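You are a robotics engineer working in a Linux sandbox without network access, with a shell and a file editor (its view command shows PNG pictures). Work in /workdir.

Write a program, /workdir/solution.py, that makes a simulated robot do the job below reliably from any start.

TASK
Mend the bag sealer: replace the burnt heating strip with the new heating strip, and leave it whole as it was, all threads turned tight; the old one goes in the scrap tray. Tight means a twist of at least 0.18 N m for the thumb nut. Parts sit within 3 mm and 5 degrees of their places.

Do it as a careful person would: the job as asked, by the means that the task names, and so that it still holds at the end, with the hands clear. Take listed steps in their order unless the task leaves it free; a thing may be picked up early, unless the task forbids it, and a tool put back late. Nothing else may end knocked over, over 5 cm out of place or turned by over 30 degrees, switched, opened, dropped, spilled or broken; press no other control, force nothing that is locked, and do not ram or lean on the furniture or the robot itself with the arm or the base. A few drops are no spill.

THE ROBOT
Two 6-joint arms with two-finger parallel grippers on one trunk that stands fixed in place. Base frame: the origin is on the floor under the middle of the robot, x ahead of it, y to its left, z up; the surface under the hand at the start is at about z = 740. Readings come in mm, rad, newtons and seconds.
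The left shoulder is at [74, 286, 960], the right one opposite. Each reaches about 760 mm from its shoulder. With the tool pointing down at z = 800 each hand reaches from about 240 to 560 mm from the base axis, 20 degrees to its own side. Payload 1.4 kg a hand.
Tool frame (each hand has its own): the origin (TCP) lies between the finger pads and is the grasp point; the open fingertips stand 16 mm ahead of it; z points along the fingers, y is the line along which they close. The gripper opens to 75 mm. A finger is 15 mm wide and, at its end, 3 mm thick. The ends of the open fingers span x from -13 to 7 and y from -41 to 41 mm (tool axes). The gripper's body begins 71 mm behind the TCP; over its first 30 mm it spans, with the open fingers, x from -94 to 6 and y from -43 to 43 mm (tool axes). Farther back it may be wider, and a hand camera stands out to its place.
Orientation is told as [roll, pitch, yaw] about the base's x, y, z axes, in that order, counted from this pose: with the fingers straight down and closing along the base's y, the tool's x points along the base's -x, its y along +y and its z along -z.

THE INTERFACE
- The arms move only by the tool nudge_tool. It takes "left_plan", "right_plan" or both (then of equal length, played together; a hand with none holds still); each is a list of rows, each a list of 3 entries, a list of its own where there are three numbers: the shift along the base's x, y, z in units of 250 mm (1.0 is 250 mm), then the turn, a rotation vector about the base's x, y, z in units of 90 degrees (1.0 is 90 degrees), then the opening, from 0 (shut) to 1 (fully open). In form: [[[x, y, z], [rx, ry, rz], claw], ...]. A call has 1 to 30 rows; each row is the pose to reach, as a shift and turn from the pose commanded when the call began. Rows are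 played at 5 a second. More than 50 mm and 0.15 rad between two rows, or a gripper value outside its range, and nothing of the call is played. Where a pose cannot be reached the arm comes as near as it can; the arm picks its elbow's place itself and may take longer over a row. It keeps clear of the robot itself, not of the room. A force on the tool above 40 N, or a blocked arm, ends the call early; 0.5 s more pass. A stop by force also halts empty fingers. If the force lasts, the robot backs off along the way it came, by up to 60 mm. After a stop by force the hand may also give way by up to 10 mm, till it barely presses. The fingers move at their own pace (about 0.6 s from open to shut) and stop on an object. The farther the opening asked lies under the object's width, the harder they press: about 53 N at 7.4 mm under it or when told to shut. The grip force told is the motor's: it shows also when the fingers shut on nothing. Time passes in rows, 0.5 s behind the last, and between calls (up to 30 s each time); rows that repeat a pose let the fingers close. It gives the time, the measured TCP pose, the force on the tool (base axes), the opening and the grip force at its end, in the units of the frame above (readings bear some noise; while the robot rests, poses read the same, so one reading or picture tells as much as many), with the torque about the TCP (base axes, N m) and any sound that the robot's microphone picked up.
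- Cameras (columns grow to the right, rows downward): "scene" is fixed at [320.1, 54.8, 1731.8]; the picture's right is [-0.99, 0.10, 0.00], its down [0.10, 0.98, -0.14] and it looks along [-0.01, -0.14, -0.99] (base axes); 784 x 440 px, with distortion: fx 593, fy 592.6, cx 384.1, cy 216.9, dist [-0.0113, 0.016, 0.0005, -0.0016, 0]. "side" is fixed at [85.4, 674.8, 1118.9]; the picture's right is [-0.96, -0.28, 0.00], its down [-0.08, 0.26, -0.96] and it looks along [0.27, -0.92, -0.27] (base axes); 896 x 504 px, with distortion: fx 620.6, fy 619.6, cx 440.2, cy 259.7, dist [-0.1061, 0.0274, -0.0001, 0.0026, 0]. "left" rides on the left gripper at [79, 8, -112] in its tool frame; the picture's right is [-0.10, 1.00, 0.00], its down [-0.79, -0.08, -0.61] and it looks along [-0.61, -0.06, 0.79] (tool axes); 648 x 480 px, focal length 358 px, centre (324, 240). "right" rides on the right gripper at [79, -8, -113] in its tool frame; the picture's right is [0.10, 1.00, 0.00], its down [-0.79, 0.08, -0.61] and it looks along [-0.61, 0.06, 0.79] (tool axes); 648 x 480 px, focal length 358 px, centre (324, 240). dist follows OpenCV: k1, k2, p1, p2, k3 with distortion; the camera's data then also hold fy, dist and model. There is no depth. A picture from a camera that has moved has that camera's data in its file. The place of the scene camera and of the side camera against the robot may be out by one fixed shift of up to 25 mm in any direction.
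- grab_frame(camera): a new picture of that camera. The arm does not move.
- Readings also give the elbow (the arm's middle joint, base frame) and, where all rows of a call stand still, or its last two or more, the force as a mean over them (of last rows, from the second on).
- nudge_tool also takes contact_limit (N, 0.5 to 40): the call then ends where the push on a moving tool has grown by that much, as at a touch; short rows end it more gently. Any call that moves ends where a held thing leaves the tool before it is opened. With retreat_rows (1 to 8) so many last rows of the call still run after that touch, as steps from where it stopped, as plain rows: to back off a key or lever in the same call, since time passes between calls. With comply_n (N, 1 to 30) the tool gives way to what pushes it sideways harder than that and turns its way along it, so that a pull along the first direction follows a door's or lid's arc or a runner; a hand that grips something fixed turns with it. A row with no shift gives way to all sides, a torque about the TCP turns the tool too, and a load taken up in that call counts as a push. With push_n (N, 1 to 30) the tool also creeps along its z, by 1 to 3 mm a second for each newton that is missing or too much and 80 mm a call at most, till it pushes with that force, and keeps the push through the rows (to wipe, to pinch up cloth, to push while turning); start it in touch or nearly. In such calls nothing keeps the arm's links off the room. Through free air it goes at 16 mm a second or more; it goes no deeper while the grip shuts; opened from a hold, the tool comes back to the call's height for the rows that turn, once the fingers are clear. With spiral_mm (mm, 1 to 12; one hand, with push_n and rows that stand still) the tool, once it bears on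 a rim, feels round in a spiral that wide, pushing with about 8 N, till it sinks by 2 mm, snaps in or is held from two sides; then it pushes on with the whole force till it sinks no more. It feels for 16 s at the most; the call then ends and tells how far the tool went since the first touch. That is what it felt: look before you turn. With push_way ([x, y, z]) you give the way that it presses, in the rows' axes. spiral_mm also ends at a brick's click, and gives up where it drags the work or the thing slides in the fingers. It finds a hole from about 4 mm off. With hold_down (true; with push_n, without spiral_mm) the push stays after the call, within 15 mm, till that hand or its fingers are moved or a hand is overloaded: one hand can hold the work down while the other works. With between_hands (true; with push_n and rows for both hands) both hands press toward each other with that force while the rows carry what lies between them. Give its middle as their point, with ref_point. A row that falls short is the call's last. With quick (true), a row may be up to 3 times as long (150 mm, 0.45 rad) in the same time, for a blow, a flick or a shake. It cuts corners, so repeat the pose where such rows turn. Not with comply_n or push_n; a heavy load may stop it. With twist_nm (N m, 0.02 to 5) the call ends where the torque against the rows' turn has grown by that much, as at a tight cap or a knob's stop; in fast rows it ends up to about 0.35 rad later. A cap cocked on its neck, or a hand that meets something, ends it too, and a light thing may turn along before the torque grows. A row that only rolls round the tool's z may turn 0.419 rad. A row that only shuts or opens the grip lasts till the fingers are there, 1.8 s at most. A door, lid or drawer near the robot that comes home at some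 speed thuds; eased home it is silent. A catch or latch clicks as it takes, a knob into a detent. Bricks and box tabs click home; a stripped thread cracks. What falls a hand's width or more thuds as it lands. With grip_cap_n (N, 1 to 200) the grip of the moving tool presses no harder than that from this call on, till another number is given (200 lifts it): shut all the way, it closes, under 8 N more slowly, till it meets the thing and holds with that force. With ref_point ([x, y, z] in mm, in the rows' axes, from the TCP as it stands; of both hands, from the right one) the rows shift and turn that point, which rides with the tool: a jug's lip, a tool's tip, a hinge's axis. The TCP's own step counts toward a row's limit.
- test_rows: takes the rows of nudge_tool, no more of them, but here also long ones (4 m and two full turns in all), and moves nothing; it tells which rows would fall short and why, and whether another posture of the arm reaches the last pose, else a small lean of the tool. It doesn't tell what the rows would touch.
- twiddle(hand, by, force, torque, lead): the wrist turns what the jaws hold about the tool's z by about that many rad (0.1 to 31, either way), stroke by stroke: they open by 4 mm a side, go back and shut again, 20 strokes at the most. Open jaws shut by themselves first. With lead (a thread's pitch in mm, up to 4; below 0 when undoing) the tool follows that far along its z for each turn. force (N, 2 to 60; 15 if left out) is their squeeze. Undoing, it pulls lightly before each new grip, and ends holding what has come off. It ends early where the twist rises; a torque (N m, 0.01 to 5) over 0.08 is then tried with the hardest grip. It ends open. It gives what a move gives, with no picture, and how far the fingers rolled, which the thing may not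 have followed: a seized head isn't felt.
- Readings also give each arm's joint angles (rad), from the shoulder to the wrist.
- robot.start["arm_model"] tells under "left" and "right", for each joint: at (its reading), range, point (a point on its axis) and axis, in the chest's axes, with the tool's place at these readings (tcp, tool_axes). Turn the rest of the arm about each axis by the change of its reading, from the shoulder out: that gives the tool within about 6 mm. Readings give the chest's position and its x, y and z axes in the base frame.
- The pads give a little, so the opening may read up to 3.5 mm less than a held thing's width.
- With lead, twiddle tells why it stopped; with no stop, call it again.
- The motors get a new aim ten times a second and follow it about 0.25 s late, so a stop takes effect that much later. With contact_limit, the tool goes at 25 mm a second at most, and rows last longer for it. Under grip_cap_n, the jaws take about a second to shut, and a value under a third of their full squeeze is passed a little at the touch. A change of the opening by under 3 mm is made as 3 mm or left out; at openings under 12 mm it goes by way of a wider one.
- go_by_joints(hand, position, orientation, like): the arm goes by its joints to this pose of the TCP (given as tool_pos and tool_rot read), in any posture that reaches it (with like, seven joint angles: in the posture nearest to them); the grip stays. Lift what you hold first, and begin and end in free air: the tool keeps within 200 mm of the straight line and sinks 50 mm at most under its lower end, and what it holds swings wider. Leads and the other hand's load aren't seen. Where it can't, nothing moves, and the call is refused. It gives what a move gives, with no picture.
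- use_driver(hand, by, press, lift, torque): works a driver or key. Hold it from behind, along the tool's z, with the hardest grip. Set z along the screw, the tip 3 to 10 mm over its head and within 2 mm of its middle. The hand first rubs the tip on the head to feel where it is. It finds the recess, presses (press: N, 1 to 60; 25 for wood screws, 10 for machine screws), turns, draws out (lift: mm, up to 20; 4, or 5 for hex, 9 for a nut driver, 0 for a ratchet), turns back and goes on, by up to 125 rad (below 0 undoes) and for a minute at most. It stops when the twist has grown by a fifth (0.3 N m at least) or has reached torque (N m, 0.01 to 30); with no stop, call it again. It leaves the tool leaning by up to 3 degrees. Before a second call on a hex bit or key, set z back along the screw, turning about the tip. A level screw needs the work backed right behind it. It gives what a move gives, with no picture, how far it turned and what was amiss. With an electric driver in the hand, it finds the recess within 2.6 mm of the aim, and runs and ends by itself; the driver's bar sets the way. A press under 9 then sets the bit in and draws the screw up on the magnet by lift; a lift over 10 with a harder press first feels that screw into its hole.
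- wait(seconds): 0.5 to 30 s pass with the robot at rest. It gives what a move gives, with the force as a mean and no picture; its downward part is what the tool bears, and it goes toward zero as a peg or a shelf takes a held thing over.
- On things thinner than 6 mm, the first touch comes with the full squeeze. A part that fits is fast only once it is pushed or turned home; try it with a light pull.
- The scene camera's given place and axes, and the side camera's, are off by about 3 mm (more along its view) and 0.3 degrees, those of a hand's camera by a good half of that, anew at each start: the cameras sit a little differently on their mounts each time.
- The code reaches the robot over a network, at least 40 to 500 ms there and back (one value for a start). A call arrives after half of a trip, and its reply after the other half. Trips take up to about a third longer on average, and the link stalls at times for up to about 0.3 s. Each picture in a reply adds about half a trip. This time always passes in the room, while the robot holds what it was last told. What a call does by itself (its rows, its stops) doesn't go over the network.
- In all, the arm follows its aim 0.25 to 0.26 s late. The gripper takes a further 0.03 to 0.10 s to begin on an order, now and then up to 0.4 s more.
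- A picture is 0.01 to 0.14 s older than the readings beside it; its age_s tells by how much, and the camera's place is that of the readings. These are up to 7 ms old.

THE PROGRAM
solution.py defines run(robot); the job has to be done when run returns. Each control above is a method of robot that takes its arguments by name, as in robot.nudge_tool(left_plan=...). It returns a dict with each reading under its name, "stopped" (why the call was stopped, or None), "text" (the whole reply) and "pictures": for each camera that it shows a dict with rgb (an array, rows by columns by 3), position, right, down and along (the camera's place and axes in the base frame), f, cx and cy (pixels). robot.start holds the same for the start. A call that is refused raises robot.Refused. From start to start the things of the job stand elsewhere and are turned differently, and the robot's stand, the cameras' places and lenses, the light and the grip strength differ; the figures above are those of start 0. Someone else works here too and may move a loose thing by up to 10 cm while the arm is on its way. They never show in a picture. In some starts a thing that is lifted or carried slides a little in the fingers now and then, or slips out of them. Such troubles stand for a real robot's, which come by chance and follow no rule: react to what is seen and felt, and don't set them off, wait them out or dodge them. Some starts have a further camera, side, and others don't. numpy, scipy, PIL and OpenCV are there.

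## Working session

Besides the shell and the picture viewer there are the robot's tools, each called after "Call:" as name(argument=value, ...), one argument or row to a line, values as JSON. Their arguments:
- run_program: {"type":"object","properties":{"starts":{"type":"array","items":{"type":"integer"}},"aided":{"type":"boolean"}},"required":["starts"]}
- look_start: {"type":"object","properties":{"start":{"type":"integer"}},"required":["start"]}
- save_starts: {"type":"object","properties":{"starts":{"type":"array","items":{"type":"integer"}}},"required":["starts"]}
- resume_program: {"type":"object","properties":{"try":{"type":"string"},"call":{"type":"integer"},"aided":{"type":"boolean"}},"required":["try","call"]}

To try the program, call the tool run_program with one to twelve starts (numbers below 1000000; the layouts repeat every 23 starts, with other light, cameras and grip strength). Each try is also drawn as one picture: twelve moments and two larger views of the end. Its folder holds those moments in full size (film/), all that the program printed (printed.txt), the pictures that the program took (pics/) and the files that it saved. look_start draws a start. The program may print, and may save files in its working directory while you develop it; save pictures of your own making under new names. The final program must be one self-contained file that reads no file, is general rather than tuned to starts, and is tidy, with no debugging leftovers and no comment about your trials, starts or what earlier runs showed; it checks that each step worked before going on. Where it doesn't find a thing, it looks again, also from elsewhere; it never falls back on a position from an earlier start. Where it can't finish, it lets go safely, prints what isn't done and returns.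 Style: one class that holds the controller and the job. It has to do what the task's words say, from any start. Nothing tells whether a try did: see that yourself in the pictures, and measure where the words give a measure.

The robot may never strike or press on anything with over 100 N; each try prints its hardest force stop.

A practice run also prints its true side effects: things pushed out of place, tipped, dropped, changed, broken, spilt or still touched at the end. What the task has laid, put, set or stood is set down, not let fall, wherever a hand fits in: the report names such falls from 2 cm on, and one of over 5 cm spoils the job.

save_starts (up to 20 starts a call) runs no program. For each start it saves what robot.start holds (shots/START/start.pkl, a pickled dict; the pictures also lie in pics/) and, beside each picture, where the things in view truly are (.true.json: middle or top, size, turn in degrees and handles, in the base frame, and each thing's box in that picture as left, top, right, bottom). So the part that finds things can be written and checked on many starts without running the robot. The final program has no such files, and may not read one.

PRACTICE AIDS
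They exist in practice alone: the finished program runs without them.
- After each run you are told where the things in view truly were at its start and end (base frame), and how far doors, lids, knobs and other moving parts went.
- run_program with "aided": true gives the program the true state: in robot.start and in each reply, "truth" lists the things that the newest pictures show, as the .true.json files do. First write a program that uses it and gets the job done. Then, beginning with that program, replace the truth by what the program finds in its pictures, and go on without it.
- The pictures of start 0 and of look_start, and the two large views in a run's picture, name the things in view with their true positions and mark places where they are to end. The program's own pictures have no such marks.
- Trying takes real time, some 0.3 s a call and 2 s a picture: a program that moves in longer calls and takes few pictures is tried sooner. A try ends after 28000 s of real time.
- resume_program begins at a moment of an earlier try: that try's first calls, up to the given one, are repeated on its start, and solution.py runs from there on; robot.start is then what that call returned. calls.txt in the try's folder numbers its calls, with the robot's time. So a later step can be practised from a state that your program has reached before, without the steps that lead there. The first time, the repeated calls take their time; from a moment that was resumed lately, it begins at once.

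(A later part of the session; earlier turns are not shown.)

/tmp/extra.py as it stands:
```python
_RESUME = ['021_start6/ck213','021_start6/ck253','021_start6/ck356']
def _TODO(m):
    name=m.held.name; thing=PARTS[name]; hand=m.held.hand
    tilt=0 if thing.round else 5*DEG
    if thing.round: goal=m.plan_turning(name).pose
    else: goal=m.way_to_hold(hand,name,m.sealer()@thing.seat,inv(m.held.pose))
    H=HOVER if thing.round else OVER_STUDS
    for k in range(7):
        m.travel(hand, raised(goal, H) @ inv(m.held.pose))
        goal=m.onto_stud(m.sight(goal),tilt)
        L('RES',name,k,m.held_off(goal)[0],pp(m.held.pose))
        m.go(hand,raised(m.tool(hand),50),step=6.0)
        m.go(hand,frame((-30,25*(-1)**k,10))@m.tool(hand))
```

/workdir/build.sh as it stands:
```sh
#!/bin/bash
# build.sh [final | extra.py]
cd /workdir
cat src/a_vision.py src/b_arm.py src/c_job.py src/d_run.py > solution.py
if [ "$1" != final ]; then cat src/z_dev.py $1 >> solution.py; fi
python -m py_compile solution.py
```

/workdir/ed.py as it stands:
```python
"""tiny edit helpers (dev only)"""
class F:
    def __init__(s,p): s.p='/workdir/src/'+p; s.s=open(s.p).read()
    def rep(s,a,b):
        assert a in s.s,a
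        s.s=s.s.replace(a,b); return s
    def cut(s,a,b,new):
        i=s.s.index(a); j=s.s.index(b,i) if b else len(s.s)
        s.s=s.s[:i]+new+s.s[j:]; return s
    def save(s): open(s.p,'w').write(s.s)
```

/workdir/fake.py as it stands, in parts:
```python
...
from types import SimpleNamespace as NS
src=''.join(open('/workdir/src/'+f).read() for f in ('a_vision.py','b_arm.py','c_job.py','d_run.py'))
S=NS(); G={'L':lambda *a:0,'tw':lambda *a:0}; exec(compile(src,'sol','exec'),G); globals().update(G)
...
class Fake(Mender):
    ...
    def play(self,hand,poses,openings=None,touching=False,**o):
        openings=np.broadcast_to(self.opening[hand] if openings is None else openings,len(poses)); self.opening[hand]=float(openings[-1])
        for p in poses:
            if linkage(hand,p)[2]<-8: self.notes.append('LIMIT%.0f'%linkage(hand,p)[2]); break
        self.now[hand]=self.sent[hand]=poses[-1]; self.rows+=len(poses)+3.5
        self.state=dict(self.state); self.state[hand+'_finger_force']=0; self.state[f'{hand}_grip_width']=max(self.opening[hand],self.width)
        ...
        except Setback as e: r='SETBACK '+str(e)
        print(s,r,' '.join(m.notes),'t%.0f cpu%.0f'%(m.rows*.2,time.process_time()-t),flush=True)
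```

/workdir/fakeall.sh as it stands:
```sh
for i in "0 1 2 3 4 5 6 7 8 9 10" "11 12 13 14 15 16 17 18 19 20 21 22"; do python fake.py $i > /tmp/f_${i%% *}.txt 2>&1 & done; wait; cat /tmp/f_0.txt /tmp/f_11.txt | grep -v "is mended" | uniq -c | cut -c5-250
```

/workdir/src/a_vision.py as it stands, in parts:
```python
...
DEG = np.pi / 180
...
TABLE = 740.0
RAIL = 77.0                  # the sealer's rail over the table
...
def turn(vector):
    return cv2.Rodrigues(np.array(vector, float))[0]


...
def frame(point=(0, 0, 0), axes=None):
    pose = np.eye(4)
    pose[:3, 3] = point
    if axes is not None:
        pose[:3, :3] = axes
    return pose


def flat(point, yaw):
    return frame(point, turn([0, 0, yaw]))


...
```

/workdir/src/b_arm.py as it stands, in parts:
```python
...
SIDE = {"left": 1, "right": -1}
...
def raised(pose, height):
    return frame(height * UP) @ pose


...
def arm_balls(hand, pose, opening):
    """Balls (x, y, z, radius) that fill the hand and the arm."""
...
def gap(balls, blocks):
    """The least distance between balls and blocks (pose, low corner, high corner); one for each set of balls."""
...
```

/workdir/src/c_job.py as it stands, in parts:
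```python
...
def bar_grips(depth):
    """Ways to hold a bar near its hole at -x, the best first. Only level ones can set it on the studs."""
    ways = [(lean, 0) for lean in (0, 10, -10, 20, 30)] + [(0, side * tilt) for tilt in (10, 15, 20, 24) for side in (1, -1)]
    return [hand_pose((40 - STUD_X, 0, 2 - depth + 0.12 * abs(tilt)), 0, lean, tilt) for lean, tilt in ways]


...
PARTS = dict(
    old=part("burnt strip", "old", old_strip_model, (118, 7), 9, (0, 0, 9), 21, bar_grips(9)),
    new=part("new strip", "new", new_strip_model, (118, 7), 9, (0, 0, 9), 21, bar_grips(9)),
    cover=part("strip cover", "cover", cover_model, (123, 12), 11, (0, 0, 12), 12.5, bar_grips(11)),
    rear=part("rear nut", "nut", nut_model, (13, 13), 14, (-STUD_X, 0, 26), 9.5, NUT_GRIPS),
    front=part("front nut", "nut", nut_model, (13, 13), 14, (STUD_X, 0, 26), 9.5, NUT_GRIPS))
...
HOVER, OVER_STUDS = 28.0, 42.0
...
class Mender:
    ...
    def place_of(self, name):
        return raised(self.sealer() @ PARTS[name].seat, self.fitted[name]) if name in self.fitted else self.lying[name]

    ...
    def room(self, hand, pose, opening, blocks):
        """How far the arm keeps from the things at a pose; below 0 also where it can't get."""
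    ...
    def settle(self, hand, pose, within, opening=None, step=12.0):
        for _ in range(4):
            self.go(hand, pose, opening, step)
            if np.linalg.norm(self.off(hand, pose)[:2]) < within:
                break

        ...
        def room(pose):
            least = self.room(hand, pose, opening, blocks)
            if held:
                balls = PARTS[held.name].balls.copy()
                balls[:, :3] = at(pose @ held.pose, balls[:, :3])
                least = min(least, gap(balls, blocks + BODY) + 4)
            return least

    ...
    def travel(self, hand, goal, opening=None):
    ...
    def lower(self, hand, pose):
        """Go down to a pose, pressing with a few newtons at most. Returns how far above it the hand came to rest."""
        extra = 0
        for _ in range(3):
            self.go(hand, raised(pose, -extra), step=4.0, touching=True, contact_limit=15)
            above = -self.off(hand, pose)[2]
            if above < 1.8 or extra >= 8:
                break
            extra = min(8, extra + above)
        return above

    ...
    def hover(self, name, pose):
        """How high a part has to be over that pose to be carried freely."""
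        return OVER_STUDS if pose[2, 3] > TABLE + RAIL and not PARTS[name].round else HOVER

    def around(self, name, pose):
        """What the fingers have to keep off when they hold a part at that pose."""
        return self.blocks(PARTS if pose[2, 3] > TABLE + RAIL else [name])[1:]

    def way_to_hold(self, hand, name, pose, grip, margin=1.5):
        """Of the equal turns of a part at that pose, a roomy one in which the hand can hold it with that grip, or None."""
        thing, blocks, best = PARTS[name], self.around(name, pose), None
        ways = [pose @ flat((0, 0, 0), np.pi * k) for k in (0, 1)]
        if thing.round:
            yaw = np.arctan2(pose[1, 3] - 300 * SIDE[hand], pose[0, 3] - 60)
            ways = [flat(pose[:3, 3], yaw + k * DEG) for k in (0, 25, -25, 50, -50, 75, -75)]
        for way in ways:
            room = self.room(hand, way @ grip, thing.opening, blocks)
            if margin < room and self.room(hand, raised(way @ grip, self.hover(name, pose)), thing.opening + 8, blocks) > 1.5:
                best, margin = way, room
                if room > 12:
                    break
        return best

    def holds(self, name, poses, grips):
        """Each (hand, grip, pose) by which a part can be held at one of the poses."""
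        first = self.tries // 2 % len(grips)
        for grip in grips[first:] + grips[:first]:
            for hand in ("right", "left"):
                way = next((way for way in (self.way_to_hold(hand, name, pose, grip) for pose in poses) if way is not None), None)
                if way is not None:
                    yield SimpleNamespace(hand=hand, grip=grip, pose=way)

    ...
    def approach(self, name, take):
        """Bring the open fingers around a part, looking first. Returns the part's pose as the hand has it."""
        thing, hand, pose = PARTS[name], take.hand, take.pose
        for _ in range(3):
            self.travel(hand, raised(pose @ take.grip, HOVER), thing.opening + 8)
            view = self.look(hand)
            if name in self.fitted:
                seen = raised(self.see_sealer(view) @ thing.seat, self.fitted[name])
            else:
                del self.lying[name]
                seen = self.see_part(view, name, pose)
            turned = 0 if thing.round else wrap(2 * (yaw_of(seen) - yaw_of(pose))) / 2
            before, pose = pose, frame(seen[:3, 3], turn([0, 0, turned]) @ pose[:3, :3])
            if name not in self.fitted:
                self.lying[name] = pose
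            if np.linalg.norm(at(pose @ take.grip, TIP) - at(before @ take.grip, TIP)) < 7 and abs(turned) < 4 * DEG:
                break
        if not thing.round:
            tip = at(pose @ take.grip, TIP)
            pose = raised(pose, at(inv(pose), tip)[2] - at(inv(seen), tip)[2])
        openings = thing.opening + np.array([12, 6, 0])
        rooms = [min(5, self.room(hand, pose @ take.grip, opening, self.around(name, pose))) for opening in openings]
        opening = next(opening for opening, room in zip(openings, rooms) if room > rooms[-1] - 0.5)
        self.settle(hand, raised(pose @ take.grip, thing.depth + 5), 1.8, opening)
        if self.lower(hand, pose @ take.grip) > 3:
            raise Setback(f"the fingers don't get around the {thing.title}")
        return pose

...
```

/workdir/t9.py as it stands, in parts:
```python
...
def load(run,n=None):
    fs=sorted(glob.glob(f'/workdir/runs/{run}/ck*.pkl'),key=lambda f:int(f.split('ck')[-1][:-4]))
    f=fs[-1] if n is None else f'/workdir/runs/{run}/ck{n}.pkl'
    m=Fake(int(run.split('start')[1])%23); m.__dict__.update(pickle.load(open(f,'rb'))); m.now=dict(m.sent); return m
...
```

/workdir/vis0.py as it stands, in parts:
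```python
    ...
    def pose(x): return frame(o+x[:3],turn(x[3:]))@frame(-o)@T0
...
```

```bash
cd /workdir && python - <<'E'
s=open('fake.py').read()
s=s.replace("""        self.now[hand]=self.sent[hand]=poses[-1];""","""        lf=self.T['bag sealer leaflet']; Q=flat((*lf['centre'][:2],740),np.radians(lf['yaw'])); Q=Q@flat((0,0,0),np.pi*(Q[0,1]<0))
        blk=[(Q@frame((0,-lf['size'][1]/2,0),turn([-28*DEG,0,0])),(-210,0,0),(210,20,300))]
        self.leaf=min(getattr(self,'leaf',999),min(gap(arm_balls(hand,p,30),blk) for p in poses[::2]+poses[-1:]))
        self.now[hand]=self.sent[hand]=poses[-1];""").replace("'t%.0f cpu%.0f'%(m.rows*.2,time.process_time()-t)","'t%.0f cpu%.0f leaf%.0f'%(m.rows*.2,time.process_time()-t,m.leaf)")
open('fake.py','w').write(s)
E
bash fakeall.sh | awk '{printf "%s:%s ", $2, $NF}'; echo
cat > t16.py <<'E'
from fake import *
def pp(T): return '%s %s' % (T[:3, 3].round(0), (Rotation.from_matrix(T[:3, :3]).as_euler('xyz') / DEG).round(0))
m=Fake(9); d=pickle.load(open('runs/021_start9/ck23.pkl','rb')); m.__dict__.update(d); m.now=dict(m.sent)
print(pp(m.lying['new']), m.belief[:12].round(3)/DEG)
H=list(m.holds('new',[m.place_of('new')],PARTS['new'].grips)); print(len(H),[ (h.hand,pp(h.grip)) for h in H])
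for hand in SIDE:
  for i,g in enumerate(PARTS['new'].grips):
    print(hand,i,[round(m.room(hand,m.lying['new']@flat((0,0,0),np.pi*k)@g,25,m.around('new',m.lying['new'])),1) for k in (0,1)],end='; ')
E
python t16.py
```

```text
0:leaf42 1:leaf68 2:leaf97 3:leaf63 Traceback:last): File:<module> try::r='ok' ~~~~~^^:~~~~~^^ File:run File:survey self.surveyed=True;:cover'] ~~~~~~~~~^^^^^^^^^^^^^:~~~~~~~~~^^^^^^^^^^^^^ File:play lf=self.T['bag:Q=Q@flat((0,0,0),np.pi*(Q[0,1]<0)) ~~~~~~^^^^^^^^^^^^^^^^^^^^^^:~~~~~~^^^^^^^^^^^^^^^^^^^^^^ KeyError::leaflet' 11:leaf107 12:leaf54 13:leaf94 Traceback:last): File:<module> try::r='ok' ~~~~~^^:~~~~~^^ File:run File:survey self.surveyed=True;:cover'] ~~~~~~~~~^^^^^^^^^^^^^:~~~~~~~~~^^^^^^^^^^^^^ File:play lf=self.T['bag:Q=Q@flat((0,0,0),np.pi*(Q[0,1]<0)) ~~~~~~^^^^^^^^^^^^^^^^^^^^^^:~~~~~~^^^^^^^^^^^^^^^^^^^^^^ KeyError::leaflet' 
[ 177. -140.  749.] [ 0.  0. 91.] [-0.63025357 -0.05729578  0.2864789   0.05729578 -1.83346494  1.03132403
  0.91673247 -0.34377468  0.11459156 -0.2864789   1.20321137  0.34377468]
0 []
left 0 [np.float64(-186.6), np.float64(-29.9)]; left 1 [np.float64(-190.2), np.float64(-30.1)]; left 2 [np.float64(-184.0), np.float64(-29.8)]; left 3 [np.float64(-194.7), np.float64(-30.2)]; left 4 [np.float64(-199.8), np.float64(-30.4)]; left 5 [np.float64(-173.0), np.float64(-41.4)]; left 6 [np.float64(-199.1), np.float64(-17.3)]; left 7 [np.float64(-165.7), np.float64(-46.7)]; left 8 [np.float64(-205.2), np.float64(-10.6)]; left 9 [np.float64(-157.8), np.float64(-51.5)]; left 10 [np.float64(-211.2), np.float64(-3.9)]; left 11 [np.float64(-151.1), np.float64(-55.0)]; left 12 [np.float64(-216.1), np.float64(6.2)]; right 0 [np.float64(-29.8), np.float64(-118.3)]; right 1 [np.float64(-29.8), np.float64(-134.2)]; right 2 [np.float64(-31.6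), np.float64(-102.0)]; right 3 [np.float64(-29.7), np.float64(-149.3)]; right 4 [np.float64(-30.9), np.float64(-163.6)]; right 5 [np.float64(-17.3), np.float64(-143.6)]; right 6 [np.float64(-41.2), np.float64(-94.2)]; right 7 [np.float64(-10.8), np.float64(-156.8)]; right 8 [np.float64(-46.4), np.float64(-82.5)]; right 9 [np.float64(-4.2), np.float64(-170.6)]; right 10 [np.float64(-51.1), np.float64(-71.0)]; right 11 [np.float64(1.6), np.float64(-181.9)]; right 12 [np.float64(-54.6), np.float64(-61.9)]; 
```

```bash
cd /workdir && python - <<'E'
from ed import F
c=F('c_job.py')
c.rep("for tilt in (10, 15, 20, 24)","for tilt in (10, 15, 20, 24, 28)")
c.cut("    def way_to_hold(","    def holds(",'''    def way_to_hold(self, hand, name, pose, grip, margin=1.5):
        """Of the equal turns of a part at that pose, a roomy one in which the hand can hold it with that grip, or None."""
        ways, best = [pose @ flat((0, 0, 0), np.pi * k) for k in (0, 1)], None
        if PARTS[name].round:
            yaw = np.arctan2(pose[1, 3] - 300 * SIDE[hand], pose[0, 3] - 60)
            ways = [flat(pose[:3, 3], yaw + k * DEG) for k in (0, 25, -25, 50, -50, 75, -75)]
        for way in ways:
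            room = self.room_at_part(hand, name, way, grip, PARTS[name].opening)
            if room > margin:
                best, margin = way, room
                if room > 12:
                    break
        return best

''')
c.cut("    def around(","    def way_to_hold(",'''    def room_at_part(self, hand, name, pose, grip, opening):
        """The room that a hand has around a part and above it, the table apart."""
        blocks = self.blocks(PARTS if pose[2, 3] > TABLE + RAIL else [name])[1:]
        room = self.room(hand, pose @ grip, opening, blocks)
        return room if room < 0 else min(room, self.room(hand, raised(pose @ grip, self.hover(name, pose)), opening, blocks))

''')
c.cut("        openings = thing.opening + np.array","        self.settle(","")
c.rep('''        for _ in range(3):
            self.travel(hand, raised(pose @ take.grip, HOVER), thing.opening + 8)
''','''        for _ in range(3):
            rooms = {wide: self.room_at_part(hand, name, pose, take.grip, wide) for wide in thing.opening + np.array([12, 6, 0])}
            opening = next(wide for wide, room in rooms.items() if room > min(5, rooms[thing.opening]) - 0.5)
            self.travel(hand, raised(pose @ take.grip, HOVER), opening)
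''')
c.save()
s=open('fake.py').read()
s=s.replace("lf=self.T['bag sealer leaflet']","lf=self.T.get('bag sealer leaflet',dict(centre=(2000,0),yaw=-90,size=(0,0)))")
open('fake.py','w').write(s)
E
bash fakeall.sh | awk '{printf "%s:%s:%s:%s ", $2, $3,$(NF-1),$NF}'; echo; sed -i 's/^for hand in SIDE:/print(m.way_to_move("new",m.ways_to_goal("new")))\nfor hand in []:/' t16.py; python t16.py | cut -c1-200 | head
```

```text
0:ok:cpu6:leaf42 1:ok:cpu7:leaf68 2:ok:cpu7:leaf97 3:ok:cpu6:leaf63 4:ok:cpu9:leaf999 5:ok:cpu7:leaf97 6:ok:cpu10:leaf47 7:ok:cpu6:leaf27 8:ok:cpu9:leaf999 9:ok:cpu11:leaf53 10:ok:cpu10:leaf999 11:ok:cpu8:leaf107 12:ok:cpu7:leaf54 13:ok:cpu7:leaf94 14:ok:cpu9:leaf999 15:ok:cpu11:leaf80 16:ok:cpu8:leaf78 17:ok:cpu13:leaf999 18:ok:cpu8:leaf999 19:ok:cpu7:leaf57 20:ok:cpu9:leaf999 21:ok:cpu6:leaf71 22:ok:cpu10:leaf40 
[ 177. -140.  749.] [ 0.  0. 91.] [-0.63025357 -0.05729578  0.2864789   0.05729578 -1.83346494  1.03132403
  0.91673247 -0.34377468  0.11459156 -0.2864789   1.20321137  0.34377468]
3 [('right', '[-66.  -7.  10.] [156.   0. 180.]'), ('left', '[-66.   7.  10.] [-156.    0. -180.]'), ('left', '[-66.   8.  10.] [-152.    0. -180.]')]
(namespace(hand='right', grip=array([[ -1.        ,   0.        ,   0.        , -66.        ],
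       [  0.        ,   0.91354546,   0.40673664,  -6.50778629],
       [  0.        ,   0.40673664,  -0.91354546,  10.49672732],
       [  0.        ,   0.        ,   0.        ,   1.        ]]), pose=array([[-9.27001480e-03, -9.99957032e-01,  0.00000000e+00,
         1.76968507e+02],
       [ 9.99957032e-01, -9.27001480e-03,  0.00000000e+00,
        -1.40351705e+02],
```

```bash
cd /workdir && ./build.sh
```

```text
(no output)
```

Call:
run_program(
  starts=[23,24,25,26,27,28,29,30,31,32],
)

```text
start 23: the program ran to its end; ended at 1039 s after 449 calls; force stops 0; side effects: none; picture: runs/028_start23/film.png
truly, at the start (base frame, mm): bag sealer middle [472.0, -126.0, 803.0], turned -97.0 degrees; new heating strip middle [277.0, -247.0, 748.0], turned -95.0 degrees; strip cover middle [480.0, -98.0, 823.0], turned -97.0 degrees; thumb nut middle [493.0, 9.0, 836.0], turned -97.0 degrees; thumb nut middle [466.0, -206.0, 836.0], turned -97.0 degrees; burnt heating strip middle [480.0, -98.0, 821.0], turned -97.0 degrees; scrap tray top [326.0, 146.0, 744.0], turned 174.0 degrees; sealer arm middle [441.0, -398.0, 958.0], turned to 140.0 degrees (shut 0.0, open 140.0); spares tray middle [256.0, -241.0, 748.0], turned -101.0 degrees; scrap tray middle [326.0, 146.0, 748.0], turned 174.0 degrees; bag sealer leaflet middle [674.0, -124.0, 873.0], turned -91.0 degrees
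truly, at the end (base frame, mm): bag sealer middle [472.0, -125.0, 803.0], turned -97.0 degrees; new heating strip middle [479.0, -98.0, 821.0], turned -97.0 degrees; strip cover middle [480.0, -98.0, 823.0], turned -97.0 degrees; thumb nut middle [493.0, 9.0, 836.0], turned -67.0 degrees; thumb nut middle [466.0, -205.0, 836.0], turned -127.0 degrees; burnt heating strip middle [328.0, 144.0, 748.0], turned 175.0 degrees; scrap tray top [326.0, 146.0, 744.0], turned 174.0 degrees; sealer arm middle [442.0, -398.0, 958.0], turned to 140.0 degrees (shut 0.0, open 140.0); spares tray middle [256.0, -241.0, 748.0], turned -101.0 degrees; scrap tray middle [326.0, 146.0, 748.0], turned 174.0 degrees
truly, parts that move: sealer arm turns from 0 (shut) to 140 (open) degrees: 140 at the start, 140 to 140 on the way, 140 at the end
The sealer is mended.
cpu 38

start 24: the program ran to its end; ended at 824 s after 353 calls; force stops 0; side effects: none; picture: runs/028_start24/film.png
truly, at the start (base frame, mm): bag sealer middle [468.0, -73.0, 803.0], turned -99.0 degrees; new heating strip middle [283.0, -43.0, 748.0], turned 107.0 degrees; strip cover middle [476.0, -46.0, 823.0], turned -99.0 degrees; thumb nut middle [493.0, 60.0, 836.0], turned -99.0 degrees; thumb nut middle [460.0, -153.0, 836.0], turned -99.0 degrees; scrap tray top [383.0, 282.0, 744.0], turned -174.0 degrees; sealer arm middle [431.0, -345.0, 958.0], turned to 140.0 degrees (shut 0.0, open 140.0); spares tray middle [295.0, -78.0, 748.0], turned -86.0 degrees; scrap tray middle [383.0, 282.0, 748.0], turned -174.0 degrees
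truly, at the end (base frame, mm): bag sealer middle [468.0, -73.0, 803.0], turned -98.0 degrees; new heating strip middle [476.0, -45.0, 821.0], turned 82.0 degrees; strip cover middle [476.0, -45.0, 823.0], turned -98.0 degrees; thumb nut middle [492.0, 61.0, 836.0], turned -143.0 degrees; thumb nut middle [460.0, -153.0, 836.0], turned -169.0 degrees; burnt heating strip middle [385.0, 285.0, 748.0], turned 6.0 degrees; scrap tray top [383.0, 282.0, 744.0], turned -174.0 degrees; sealer arm middle [432.0, -345.0, 958.0], turned to 140.0 degrees (shut 0.0, open 140.0); scrap tray middle [383.0, 282.0, 748.0], turned -174.0 degrees; spares tray middle [295.0, -78.0, 748.0], turned -86.0 degrees
truly, parts that move: sealer arm turns from 0 (shut) to 140 (open) degrees: 140 at the start, 140 to 140 on the way, 140 at the end
Setback: the front nut isn't where it was.
The sealer is mended.
cpu 37

start 25: the program ran to its end; ended at 1020 s after 452 calls; force stops 0; side effects: none; picture: runs/028_start25/film.png
truly, at the start (base frame, mm): bag sealer middle [446.0, -79.0, 803.0], turned -88.0 degrees; new heating strip middle [237.0, -75.0, 748.0], turned -92.0 degrees; strip cover middle [449.0, -51.0, 823.0], turned -88.0 degrees; thumb nut middle [445.0, 57.0, 836.0], turned -88.0 degrees; thumb nut middle [454.0, -159.0, 836.0], turned -88.0 degrees; burnt heating strip middle [449.0, -51.0, 821.0], turned -88.0 degrees; scrap tray top [366.0, 228.0, 744.0], turned -161.0 degrees; sealer arm middle [461.0, -353.0, 958.0], turned to 140.0 degrees (shut 0.0, open 140.0); spares tray middle [232.0, -75.0, 748.0], turned -92.0 degrees; scrap tray middle [366.0, 228.0, 748.0], turned -161.0 degrees; bag sealer leaflet middle [673.0, -18.0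, 873.0], turned -95.0 degrees
truly, at the end (base frame, mm): bag sealer middle [446.0, -79.0, 803.0], turned -88.0 degrees; new heating strip middle [450.0, -50.0, 821.0], turned -88.0 degrees; strip cover middle [449.0, -52.0, 823.0], turned -87.0 degrees; thumb nut middle [445.0, 57.0, 836.0], turned -152.0 degrees; thumb nut middle [454.0, -159.0, 836.0], turned -135.0 degrees; burnt heating strip middle [365.0, 228.0, 748.0], turned 20.0 degrees; scrap tray top [366.0, 228.0, 744.0], turned -161.0 degrees; sealer arm middle [461.0, -353.0, 958.0], turned to 140.0 degrees (shut 0.0, open 140.0); scrap tray middle [366.0, 228.0, 748.0], turned -161.0 degrees; spares tray middle [232.0, -75.0, 748.0], turned -92.0 degrees
truly, parts that move: sealer arm turns from 0 (shut) to 140 (open) degrees: 140 at the start, 140 to 140 on the way, 140 at the end
Setback: the fingers missed the burnt strip.
The sealer is mended.
cpu 41

start 26: the program ran to its end; ended at 1005 s after 416 calls; force stops 0; side effects: none; picture: runs/028_start26/film.png
truly, at the start (base frame, mm): bag sealer middle [467.0, -121.0, 803.0], turned -98.0 degrees; new heating strip middle [275.0, -66.0, 748.0], turned -90.0 degrees; strip cover middle [475.0, -94.0, 823.0], turned -98.0 degrees; thumb nut middle [490.0, 13.0, 836.0], turned -98.0 degrees; thumb nut middle [460.0, -201.0, 836.0], turned -98.0 degrees; scrap tray top [377.0, 194.0, 744.0], turned 180.0 degrees; sealer arm middle [432.0, -393.0, 958.0], turned to 140.0 degrees (shut 0.0, open 140.0); scrap tray middle [377.0, 194.0, 748.0], turned 180.0 degrees; spares tray middle [270.0, -66.0, 748.0], turned -90.0 degrees; bag sealer leaflet middle [672.0, -107.0, 873.0], turned -93.0 degrees
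truly, at the end (base frame, mm): bag sealer middle [466.0, -121.0, 803.0], turned -98.0 degrees; new heating strip middle [475.0, -93.0, 821.0], turned -98.0 degrees; strip cover middle [474.0, -94.0, 823.0], turned -98.0 degrees; thumb nut middle [489.0, 13.0, 836.0], turned -125.0 degrees; thumb nut middle [459.0, -201.0, 836.0], turned -144.0 degrees; burnt heating strip middle [397.0, 213.0, 748.0], turned 1.0 degrees; scrap tray top [377.0, 194.0, 744.0], turned 180.0 degrees; sealer arm middle [433.0, -393.0, 958.0], turned to 140.0 degrees (shut 0.0, open 140.0); scrap tray middle [377.0, 194.0, 748.0], turned 180.0 degrees; spares tray middle [270.0, -66.0, 748.0], turned -90.0 degrees
truly, parts that move: sealer arm turns from 0 (shut) to 140 (open) degrees: 140 at the start, 140 to 140 on the way, 140 at the end
Setback: the front nut isn't where it was.
The sealer is mended.
cpu 40

start 27: the program ran to its end; ended at 1036 s after 441 calls; force stops 0; side effects: none; picture: runs/028_start27/film.png
truly, at the start (base frame, mm): bag sealer middle [442.0, -47.0, 803.0], turned -97.0 degrees; new heating strip middle [243.0, -80.0, 748.0], turned 88.0 degrees; strip cover middle [450.0, -20.0, 823.0], turned -97.0 degrees; thumb nut middle [463.0, 87.0, 836.0], turned -97.0 degrees; thumb nut middle [436.0, -127.0, 836.0], turned -97.0 degrees; scrap tray top [344.0, 268.0, 744.0], turned 178.0 degrees; sealer arm middle [410.0, -319.0, 958.0], turned to 140.0 degrees (shut 0.0, open 140.0); spares tray middle [248.0, -53.0, 748.0], turned -90.0 degrees; scrap tray middle [344.0, 268.0, 748.0], turned 178.0 degrees; bag sealer leaflet middle [675.0, 57.0, 873.0], turned -85.0 degrees
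truly, at the end (base frame, mm): bag sealer middle [442.0, -47.0, 803.0], turned -97.0 degrees; new heating strip middle [450.0, -19.0, 821.0], turned 83.0 degrees; strip cover middle [450.0, -19.0, 823.0], turned -97.0 degrees; thumb nut middle [463.0, 87.0, 836.0], turned 135.0 degrees; thumb nut middle [436.0, -127.0, 836.0], turned -162.0 degrees; burnt heating strip middle [361.0, 260.0, 748.0], turned -3.0 degrees; scrap tray top [344.0, 268.0, 744.0], turned 178.0 degrees; sealer arm middle [411.0, -319.0, 958.0], turned to 140.0 degrees (shut 0.0, open 140.0); scrap tray middle [344.0, 268.0, 748.0], turned 178.0 degrees; spares tray middle [248.0, -53.0, 748.0], turned -90.0 degrees
truly, parts that move: sealer arm turns from 0 (shut) to 140 (open) degrees: 140 at the start, 140 to 140 on the way, 140 at the end
Setback: the fingers missed the burnt strip.
Setback: the strip cover isn't down on both studs.
The sealer is mended.
cpu 48

start 28: the program ran to its end; ended at 813 s after 373 calls; force stops 0; side effects: none; picture: runs/028_start28/film.png
truly, at the start (base frame, mm): bag sealer middle [445.0, -44.0, 803.0], turned -89.0 degrees; new heating strip middle [221.0, -89.0, 748.0], turned 93.0 degrees; strip cover middle [449.0, -16.0, 823.0], turned -89.0 degrees; thumb nut middle [447.0, 92.0, 836.0], turned -89.0 degrees; thumb nut middle [451.0, -124.0, 836.0], turned -89.0 degrees; burnt heating strip middle [449.0, -16.0, 821.0], turned -89.0 degrees; scrap tray top [391.0, 277.0, 744.0], turned 177.0 degrees; sealer arm middle [454.0, -318.0, 958.0], turned to 140.0 degrees (shut 0.0, open 140.0); spares tray middle [245.0, -61.0, 748.0], turned -99.0 degrees; scrap tray middle [391.0, 277.0, 748.0], turned 177.0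 degrees; bag sealer leaflet middle [670.0, -84.0, 873.0], turned -106.0 degrees
truly, at the end (base frame, mm): bag sealer middle [445.0, -44.0, 803.0], turned -89.0 degrees; new heating strip middle [449.0, -15.0, 821.0], turned 91.0 degrees; strip cover middle [449.0, -15.0, 823.0], turned -89.0 degrees; thumb nut middle [446.0, 92.0, 836.0], turned -143.0 degrees; thumb nut middle [451.0, -124.0, 836.0], turned -130.0 degrees; burnt heating strip middle [390.0, 279.0, 748.0], turned -1.0 degrees; scrap tray top [391.0, 277.0, 744.0], turned 177.0 degrees; sealer arm middle [455.0, -318.0, 958.0], turned to 140.0 degrees (shut 0.0, open 140.0); scrap tray middle [391.0, 277.0, 748.0], turned 177.0 degrees; spares tray middle [244.0, -61.0, 748.0], turned -99.0 degrees
truly, parts that move: sealer arm turns from 0 (shut) to 140 (open) degrees: 140 at the start, 140 to 140 on the way, 140 at the end
The sealer is mended.
cpu 32

start 29: the program ran to its end; ended at 967 s after 466 calls; force stops 0; side effects: none; picture: runs/028_start29/film.png
truly, at the start (base frame, mm): bag sealer middle [460.0, -120.0, 803.0], turned -104.0 degrees; new heating strip middle [254.0, -145.0, 748.0], turned 95.0 degrees; strip cover middle [471.0, -94.0, 823.0], turned -104.0 degrees; thumb nut middle [497.0, 11.0, 836.0], turned -104.0 degrees; thumb nut middle [445.0, -199.0, 836.0], turned -104.0 degrees; burnt heating strip middle [471.0, -94.0, 821.0], turned -104.0 degrees; scrap tray top [438.0, 143.0, 744.0], turned -180.0 degrees; sealer arm middle [398.0, -387.0, 958.0], turned to 140.0 degrees (shut 0.0, open 140.0); spares tray middle [281.0, -122.0, 748.0], turned -84.0 degrees; scrap tray middle [438.0, 143.0, 748.0], turned -180.0 degrees
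truly, at the end (base frame, mm): bag sealer middle [460.0, -120.0, 803.0], turned -104.0 degrees; new heating strip middle [471.0, -94.0, 821.0], turned 76.0 degrees; strip cover middle [471.0, -94.0, 823.0], turned -104.0 degrees; thumb nut middle [496.0, 11.0, 836.0], turned 163.0 degrees; thumb nut middle [445.0, -199.0, 841.0], turned -160.0 degrees; burnt heating strip middle [423.0, 130.0, 748.0], turned -178.0 degrees; scrap tray top [438.0, 143.0, 744.0], turned -180.0 degrees; sealer arm middle [398.0, -387.0, 958.0], turned to 140.0 degrees (shut 0.0, open 140.0); spares tray middle [281.0, -122.0, 748.0], turned -84.0 degrees; scrap tray middle [438.0, 143.0, 748.0], turned -180.0 degrees
truly, parts that move: sealer arm turns from 0 (shut) to 140 (open) degrees: 140 at the start, 140 to 140 on the way, 140 at the end
Setback: the rear nut slipped out of the fingers.
Setback: the rear nut isn't to be seen.
Setback: the rear nut isn't to be seen.
Setback: the rear nut isn't to be seen.
Setback: the rear nut isn't to be seen.
Setback: the rear nut isn't to be seen.
Setback: the rear nut isn't to be seen.
Setback: the rear nut isn't to be seen.
Not done: screw the rear nut on.
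cpu 72

start 30: the program ran to its end; ended at 781 s after 354 calls; force stops 0; side effects: none; picture: runs/028_start30/film.png
truly, at the start (base frame, mm): bag sealer middle [441.0, -194.0, 803.0], turned -113.0 degrees; new heating strip middle [246.0, -168.0, 748.0], turned -89.0 degrees; strip cover middle [456.0, -170.0, 823.0], turned -113.0 degrees; thumb nut middle [497.0, -70.0, 836.0], turned -113.0 degrees; thumb nut middle [414.0, -270.0, 836.0], turned -113.0 degrees; scrap tray top [364.0, 136.0, 744.0], turned -165.0 degrees; sealer arm middle [339.0, -449.0, 958.0], turned to 140.0 degrees (shut 0.0, open 140.0); spares tray middle [241.0, -168.0, 748.0], turned -89.0 degrees; scrap tray middle [364.0, 136.0, 748.0], turned -165.0 degrees; bag sealer leaflet middle [674.0, -147.0, 873.0], turned -93.0 degrees
truly, at the end (base frame, mm): bag sealer middle [441.0, -194.0, 803.0], turned -113.0 degrees; new heating strip middle [457.0, -170.0, 821.0], turned -113.0 degrees; strip cover middle [457.0, -170.0, 823.0], turned -113.0 degrees; thumb nut middle [497.0, -70.0, 836.0], turned -166.0 degrees; thumb nut middle [414.0, -270.0, 836.0], turned -142.0 degrees; burnt heating strip middle [364.0, 132.0, 748.0], turned -166.0 degrees; scrap tray top [364.0, 136.0, 744.0], turned -165.0 degrees; sealer arm middle [339.0, -449.0, 958.0], turned to 140.0 degrees (shut 0.0, open 140.0); spares tray middle [241.0, -168.0, 748.0], turned -89.0 degrees; scrap tray middle [364.0, 136.0, 748.0], turned -165.0 degrees
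truly, parts that move: sealer arm turns from 0 (shut) to 140 (open) degrees: 140 at the start, 140 to 140 on the way, 140 at the end
The sealer is mended.
cpu 30

start 31: the program ran to its end; ended at 414 s after 166 calls; force stops 0; side effects: none; picture: runs/028_start31/film.png
truly, at the start (base frame, mm): bag sealer middle [466.0, -63.0, 803.0], turned -75.0 degrees; new heating strip middle [288.0, -2.0, 748.0], turned -88.0 degrees; strip cover middle [462.0, -34.0, 823.0], turned -75.0 degrees; thumb nut middle [435.0, 70.0, 836.0], turned -75.0 degrees; thumb nut middle [490.0, -139.0, 836.0], turned -75.0 degrees; burnt heating strip middle [462.0, -34.0, 821.0], turned -75.0 degrees; scrap tray top [383.0, 276.0, 744.0], turned -176.0 degrees; scrap tray middle [383.0, 276.0, 748.0], turned -176.0 degrees; spares tray middle [284.0, -27.0, 748.0], turned -97.0 degrees; sealer arm middle [539.0, -327.0, 958.0], turned to 140.0 degrees (shut 0.0, open 140.0)
truly, at the end (base frame, mm): bag sealer middle [465.0, -62.0, 803.0], turned -75.0 degrees; new heating strip middle [288.0, -2.0, 748.0], turned -88.0 degrees; strip cover middle [373.0, -186.0, 745.0], turned -90.0 degrees; thumb nut middle [453.0, 159.0, 747.0], turned -71.0 degrees; thumb nut middle [298.0, -241.0, 747.0], turned -82.0 degrees; burnt heating strip middle [429.0, -26.0, 819.0], turned -75.0 degrees; scrap tray top [383.0, 276.0, 744.0], turned -176.0 degrees; scrap tray middle [383.0, 276.0, 748.0], turned -176.0 degrees; sealer arm middle [539.0, -326.0, 958.0], turned to 140.0 degrees (shut 0.0, open 140.0); spares tray middle [284.0, -27.0, 748.0], turned -97.0 degrees
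truly, parts that move: sealer arm turns from 0 (shut) to 140 (open) degrees: 140 at the start, 140 to 140 on the way, 140 at the end
Setback: the burnt strip slipped out of the fingers.
Setback: no place to put the burnt strip down.
Setback: no place to put the burnt strip down.
Setback: no place to put the burnt strip down.
Setback: no place to put the burnt strip down.
Setback: no place to put the burnt strip down.
Setback: no place to put the burnt strip down.
Setback: no place to put the burnt strip down.
Not done: lay the burnt strip in the scrap tray; fit the new strip; fit the strip cover; screw the front nut on; screw the rear nut on.
cpu 56

start 32: the program ran to its end; ended at 82 s after 55 calls; force stops 0; side effects: none; picture: runs/028_start32/film.png
truly, at the start (base frame, mm): bag sealer middle [434.0, -133.0, 803.0], turned -99.0 degrees; new heating strip middle [178.0, -143.0, 744.0], turned 90.0 degrees; strip cover middle [443.0, -106.0, 823.0], turned -99.0 degrees; thumb nut middle [460.0, 0.0, 836.0], turned -99.0 degrees; thumb nut middle [425.0, -213.0, 836.0], turned -99.0 degrees; scrap tray top [326.0, 144.0, 744.0], turned -178.0 degrees; sealer arm middle [394.0, -405.0, 958.0], turned to 140.0 degrees (shut 0.0, open 140.0); spares tray middle [271.0, -161.0, 748.0], turned -92.0 degrees; scrap tray middle [326.0, 144.0, 748.0], turned -178.0 degrees; bag sealer leaflet middle [676.0, -97.0, 873.0], turned -81.0 degrees
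truly, at the end (base frame, mm): bag sealer middle [434.0, -133.0, 803.0], turned -99.0 degrees; new heating strip middle [168.0, -145.0, 744.0], turned 90.0 degrees; strip cover middle [443.0, -106.0, 823.0], turned -99.0 degrees; thumb nut middle [460.0, 0.0, 836.0], turned -99.0 degrees; thumb nut middle [425.0, -213.0, 836.0], turned -99.0 degrees; scrap tray top [326.0, 144.0, 744.0], turned -178.0 degrees; sealer arm middle [394.0, -405.0, 958.0], turned to 140.0 degrees (shut 0.0, open 140.0); spares tray middle [271.0, -161.0, 748.0], turned -92.0 degrees; scrap tray middle [326.0, 144.0, 748.0], turned -178.0 degrees
truly, parts that move: sealer arm turns from 0 (shut) to 140 (open) degrees: 140 at the start, 140 to 140 on the way, 140 at the end
Setback: the fingers missed the new strip.
Setback: the right arm was stopped on its way.
Setback: no place to put the new strip down.
Setback: no place to put the new strip down.
Setback: no place to put the new strip down.
Setback: no place to put the new strip down.
Setback: no place to put the new strip down.
Setback: no place to put the new strip down.
Not done: lay the new strip ready; take the front nut off; take the rear nut off; take the cover off; lay the burnt strip in the scrap tray; fit the new strip; fit the strip cover; screw the front nut on; screw the rear nut on.
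cpu 32
```

```bash
cd /workdir; cat > sb.sh <<'E'
#!/bin/bash
# sb.sh run pattern before after : log lines round the first setback that matches
n=$(grep -n "SETBACK.*$2" runs/$1/log.txt | head -${5:-1} | tail -1 | cut -d: -f1)
sed -n "$((n>$3?n-$3:1)),$((n+$4))p" runs/$1/log.txt | grep -vE "${X:-NOTHING}" | sed -E 's/ +/ /g; s/sd \[.*//; s/\.0([],])/\1/g; s/nudge //; s/.contact_limit.: 15/cl/; s/ \[.stops so far: [0-9]+.\]//' | cut -c1-${W:-175}
E
chmod +x sb.sh; ./sb.sh 028_start25 missed 9 0; echo; ./sb.sh 028_start27 missed 8 0; echo; ./sb.sh 028_start32 missed 9 0; ./sb.sh 028_start32 stopped 4 0; echo; W=260 ./sb.sh 028_start31 slipped 12 0;  echo; W=240 ./sb.sh 028_start29 slipped 9 0
```

```text
 367.4 #144 CHECKPOINT put 144
 367.4 #144 > fetch old
 367.4 #144 > approach old
 371.2 #145 r n14 d[-116.7 -216.8 204.2] r[ -0.6 0.4 -92.3] -> [236, -341.2, 989.1] F[-0.9, 0.6, -1.3] M[0, 0.04, 0.02] w32.4 0N 
 375.9 #146 l n19 d[ 216.1 -382.4 -129.2] r[ -6.8 -9.5 -110.7] -> [448.5, 17.3, 866.7] F[1.2, 0.1, -0.6] M[0.01, 0.02, 0.02] w37.3 0N 
 375.9 #147 locate 22 sealer_model span 8 share 0.96 chg [-1.41 0.24 0.5 0.17 0.46 0.05] 
 377.8 #148 l n3 d[ -1.3 -2.3 -16.4] r[ 0. 0.5 -0.1] -> [446.8, 16.2, 850.4] F[0.6, -0.5, -0.1] M[-0.01, -0.03, 0.04] w37.3 0N 
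 379.7 #149 l n5 d[ 0.2 -0.7 -14. ] r[-0.1 -0.3 0.2] {cl} -> [446.4, 14.9, 835.1] F[3.3, -2.2, -0.4] M[-0.01, 0.04, 0] w37.3 0N 
 381.4 #150 l n3 d[ 0. -0. -0.] r[ 0. 0. -0.] -> [447.1, 15.5, 834.4] F[0.7, 0.2, 0.7] M[0, 0.04, -0.01] w33.7 51N 
 381.4 #150 !! SETBACK fetch the fingers missed the burnt strip

 366.3 #137 > approach old
 372.1 #138 r n22 d[-247.5 34.7 193.5] r[ -1.9 5.1 -72.2] -> [274, -209.9, 977.4] F[1, 1, 0.8] M[0, -0.02, 0.01] w32.3 0N 
 374.3 #139 r n7 d[ -34.7 -124.5 13.3] r[ 0.4 -0.6 -10.2] -> [238.9, -335.3, 990.6] F[0, -0.2, -1.1] M[0, 0.02, 0.01] w32.3 0N 
 379.4 #140 l n21 d[ 227.9 -351. -129.9] r[ -0.9 -2.2 -119.7] -> [459.1, 45.5, 865.7] F[0.7, -0.4, 0.3] M[0.01, 0.01, 0.03] w37.0 0N 
 379.4 #141 locate 22 sealer_model span 8 share 0.9 chg [-0.89 1.81 -1.04 -0.47 0.2 -0.05] 
 381.3 #142 l n3 d[ -1.8 -1.9 -17.7] r[ 0.1 0.3 -0.8] -> [458.2, 44, 848.8] F[0.1, 0.8, -0.1] M[-0.03, -0.02, 0.01] w37.0 0N 
 383.1 #143 l n5 d[ -0.4 -0.3 -14.4] r[-0.1 -0.1 -0.2] {cl} -> [457, 44, 831.3] F[0, -0.1, 0.3] M[0.04, 0, 0.03] w37.0 0N 
 384.6 #144 l n3 d[-0. 0. -0.] r[-0. 0. 0.] -> [457.5, 44, 831.1] F[-0.6, 1.5, -0.3] M[-0.12, -0.12, 0.04] w33.9 52N 
 384.6 #144 !! SETBACK fetch the fingers missed the burnt strip

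 31.5 #23 > approach new
 39.5 #24 r n3 d[ 0. -0. -0.] r[ 0. 0. -0.] -> [236.4, -338.3, 991.2] F[0.1, 0, 0.9] M[0.01, 0, -0.04] w24.8 0N 
 43.1 #25 r n14 d[ -51.8 131.8 -203. ] r[20.1 17.5 88.6] -> [184, -207.3, 788.1] F[-1.2, -0.7, 1.1] M[0.01, -0.01, -0.02] w24.8 0N 
 43.1 #26 locate 13 new_strip_model span 8 share 0.91 chg [-2.24 4.33 0.99 -0.02 0.28 0.75] 
 44.8 #27 r n3 d[ -3.9 -1.2 -13.1] r[0.1 0.1 1. ] -> [181.3, -207.9, 775.2] F[0.2, -0.6, 0] M[-0.01, -0.01, -0.04] w24.8 0N 
 46.5 #28 r n5 d[ -0.7 -0.3 -14.1] r[-0.3 -0.1 -0.1] {cl} -> [180.1, -208.5, 762.9] F[0.9, -0.9, 1.8] M[0.01, 0.01, 0] w24.8 0N 
 47.7 #29 r n2 d[-0. -0. -2.] r[-0. 0. 0.] {cl} -> [180.1, -208.6, 762.8] F[0, -0.1, 4.5] M[0, -0.05, -0.02] w24.8 0N 
 48.8 #30 r n2 d[-0. -0. -1.9] r[-0. 0. 0.] {cl} -> [180.2, -208.6, 762.7] F[0.1, 0.8, 6.4] M[0.06, -0.12, -0.02] w24.8 0N 
 50.3 #31 r n3 d[ 0. -0. -0.] r[-0. 0. -0.] -> [177, -210.1, 765.5] F[0.9, 0.2, 6.7] M[0.07, 0.03, 0.02] w0.0 40N 
 50.3 #31 !! SETBACK park the fingers missed the new strip
 52.2 #32 r n3 d[ 0. -0. -0.] r[-0. 0. -0.] -> [175.9, -210.8, 766.7] F[0.2, 0.4, 0.5] M[-0.03, 0.04, 0.01] w10.1 0N 
 53.9 #33 r n5 d[-4. -2.2 37.7] r[-1.1 1.6 -0. ] -> [174.6, -211.2, 793.3] F[-0.5, -0.3, 0.2] M[0.04, -0.06, -0.01] w10.1 0N 
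 53.9 #33 > find_things
 54.9 #34 r n14 d[ 60.2 -127.3 197.3] r[-20.4 -20.5 -88.7] -> [176.3, -212.9, 799.2] F[-0.3, -0.4, 0.4] M[0.01, -0.03, 0.01] w10.1 0N ["right hand out of reach, approached as 
 54.9 #34 !! SETBACK find_things the right arm was stopped on its way

 354.6 #136 > approach old
 358.3 #137 r n14 d[-150.9 -99.5 211.4] r[ -5.5 0.7 -92.4] -> [225.8, -344.1, 995.3] F[-0.7, 0.5, 0.7] M[0, -0.03, -0.01] w32.4 0N 
 362.5 #138 l n17 d[ 187.9 -394.8 -119.8] r[ 4.6 -0.7 -95.3] -> [448.4, 9.8, 877.5] F[0.6, 0.7, -0.4] M[0.01, 0.03, -0.01] w36.8 0N 
 362.5 #139 locate 23 sealer_model span 8 share 0.91 chg [-4.25 0.58 -0.49 0.35 0.41 0.09] 
 364.4 #140 l n3 d[ -1. -6.6 -22.2] r[ 0.4 0.2 -0.4] -> [446.9, 3.8, 853.9] F[-0.2, -0.4, 1.5] M[0.02, 0.02, -0.03] w36.8 0N 
 366.1 #141 l n5 d[ 0.4 -0.5 -13.2] r[-0.1 -0.1 0.2] {cl} -> [448.1, 2.3, 839] F[-0.3, 0.4, 2.4] M[-0.04, 0.08, -0.01] w36.8 0N 
 367.6 #142 l n3 d[-0.2 0. 0.3] r[0. 0. 0.] -> [447.6, 2.6, 839.1] F[0.7, 0.3, 0.9] M[0.02, 0.01, -0.03] w13.0 52N 
 367.6 #142 > lift
 370.6 #143 l n11 d[-0.3 -0.2 39.8] r[ 0. 0.2 -0.1] -> [447.6, 2.1, 877.8] F[0, 0.1, -0.8] M[0.02, -0.01, 0] w13.0 52N 
 370.6 #143 CHECKPOINT lift 143
 370.6 #143 > put scrap
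 372.5 #144 l n19 d[-110.3 259.5 -89.6] r[-5.3 3. 76.8] -> [419.1, 56.1, 902.5] F[1.5, -0.9, 0] M[0.01, 0.01, -0.04] w0.0 40N ['stopped in row 5 (left hand): the held thing left the tool; the commanded pose is now the measured one']
 372.5 #144 !! SETBACK put the burnt strip slipped out of the fingers

 711.1 #290 r n3 d[ 0.2 0. -3.8] r[-0.1 -0.1 0.1] -> [446.8, -194.4, 870.3] F[0.4, 0.1, -0.1] M[-0.02, -0.02, 0.01] w23.8 54N 
 712.4 #291 r n3 d[ 0.1 -0.2 -3.1] r[-0.1 -0. -0. ] -> [447.4, -194.3, 866.2] F[0.6, 0.2, -0.2] M[0, -0.03, 0.03] w23.8 54N 
 713.5 #292 r n2 d[-0.1 -0.2 -2.6] r[-0.1 -0. -0. ] -> [446.4, -194.9, 861.7] F[0.9, 0.7, 0] M[0.01, 0.03, 0.02] w23.8 54N 
 713.5 #292 above 0 [ 0.62 0.21 -10.06]
 715.2 #293 r n4 d[ 0.3 0.1 -9. ] r[ 0.4 -0. -0.1] -> [448, -195, 855.5] F[3.3, 0.9, 1.4] M[-0.16, 0.1, 0] w23.8 54N 
 715.2 #293 peck [-0.93 0.2 -3.83]
 716.5 #294 r n3 d[ 0. 0. -5.] r[-0. -0. -0.] -> [447.9, -194.5, 854.8] F[0.9, 1.2, 4] M[-0.35, 0.01, 0] w23.8 54N 
 716.5 #294 down [-0.82 -0.3 -3.14]
 720.2 #295 r n18 d[-3.4 1.3 1.9] r[-3. -0.3 79.9] {'quick': False} -> [450.8, -176, 853.6] F[0.3, 0.3, -1.1] M[0.02, 0.01, -0.04] w0.0 41N ['stopped in row 14 (right hand): the held thing left the tool; the commanded pose is now the measur
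 720.2 #295 !! SETBACK start_nut the rear nut slipped out of the fingers
```

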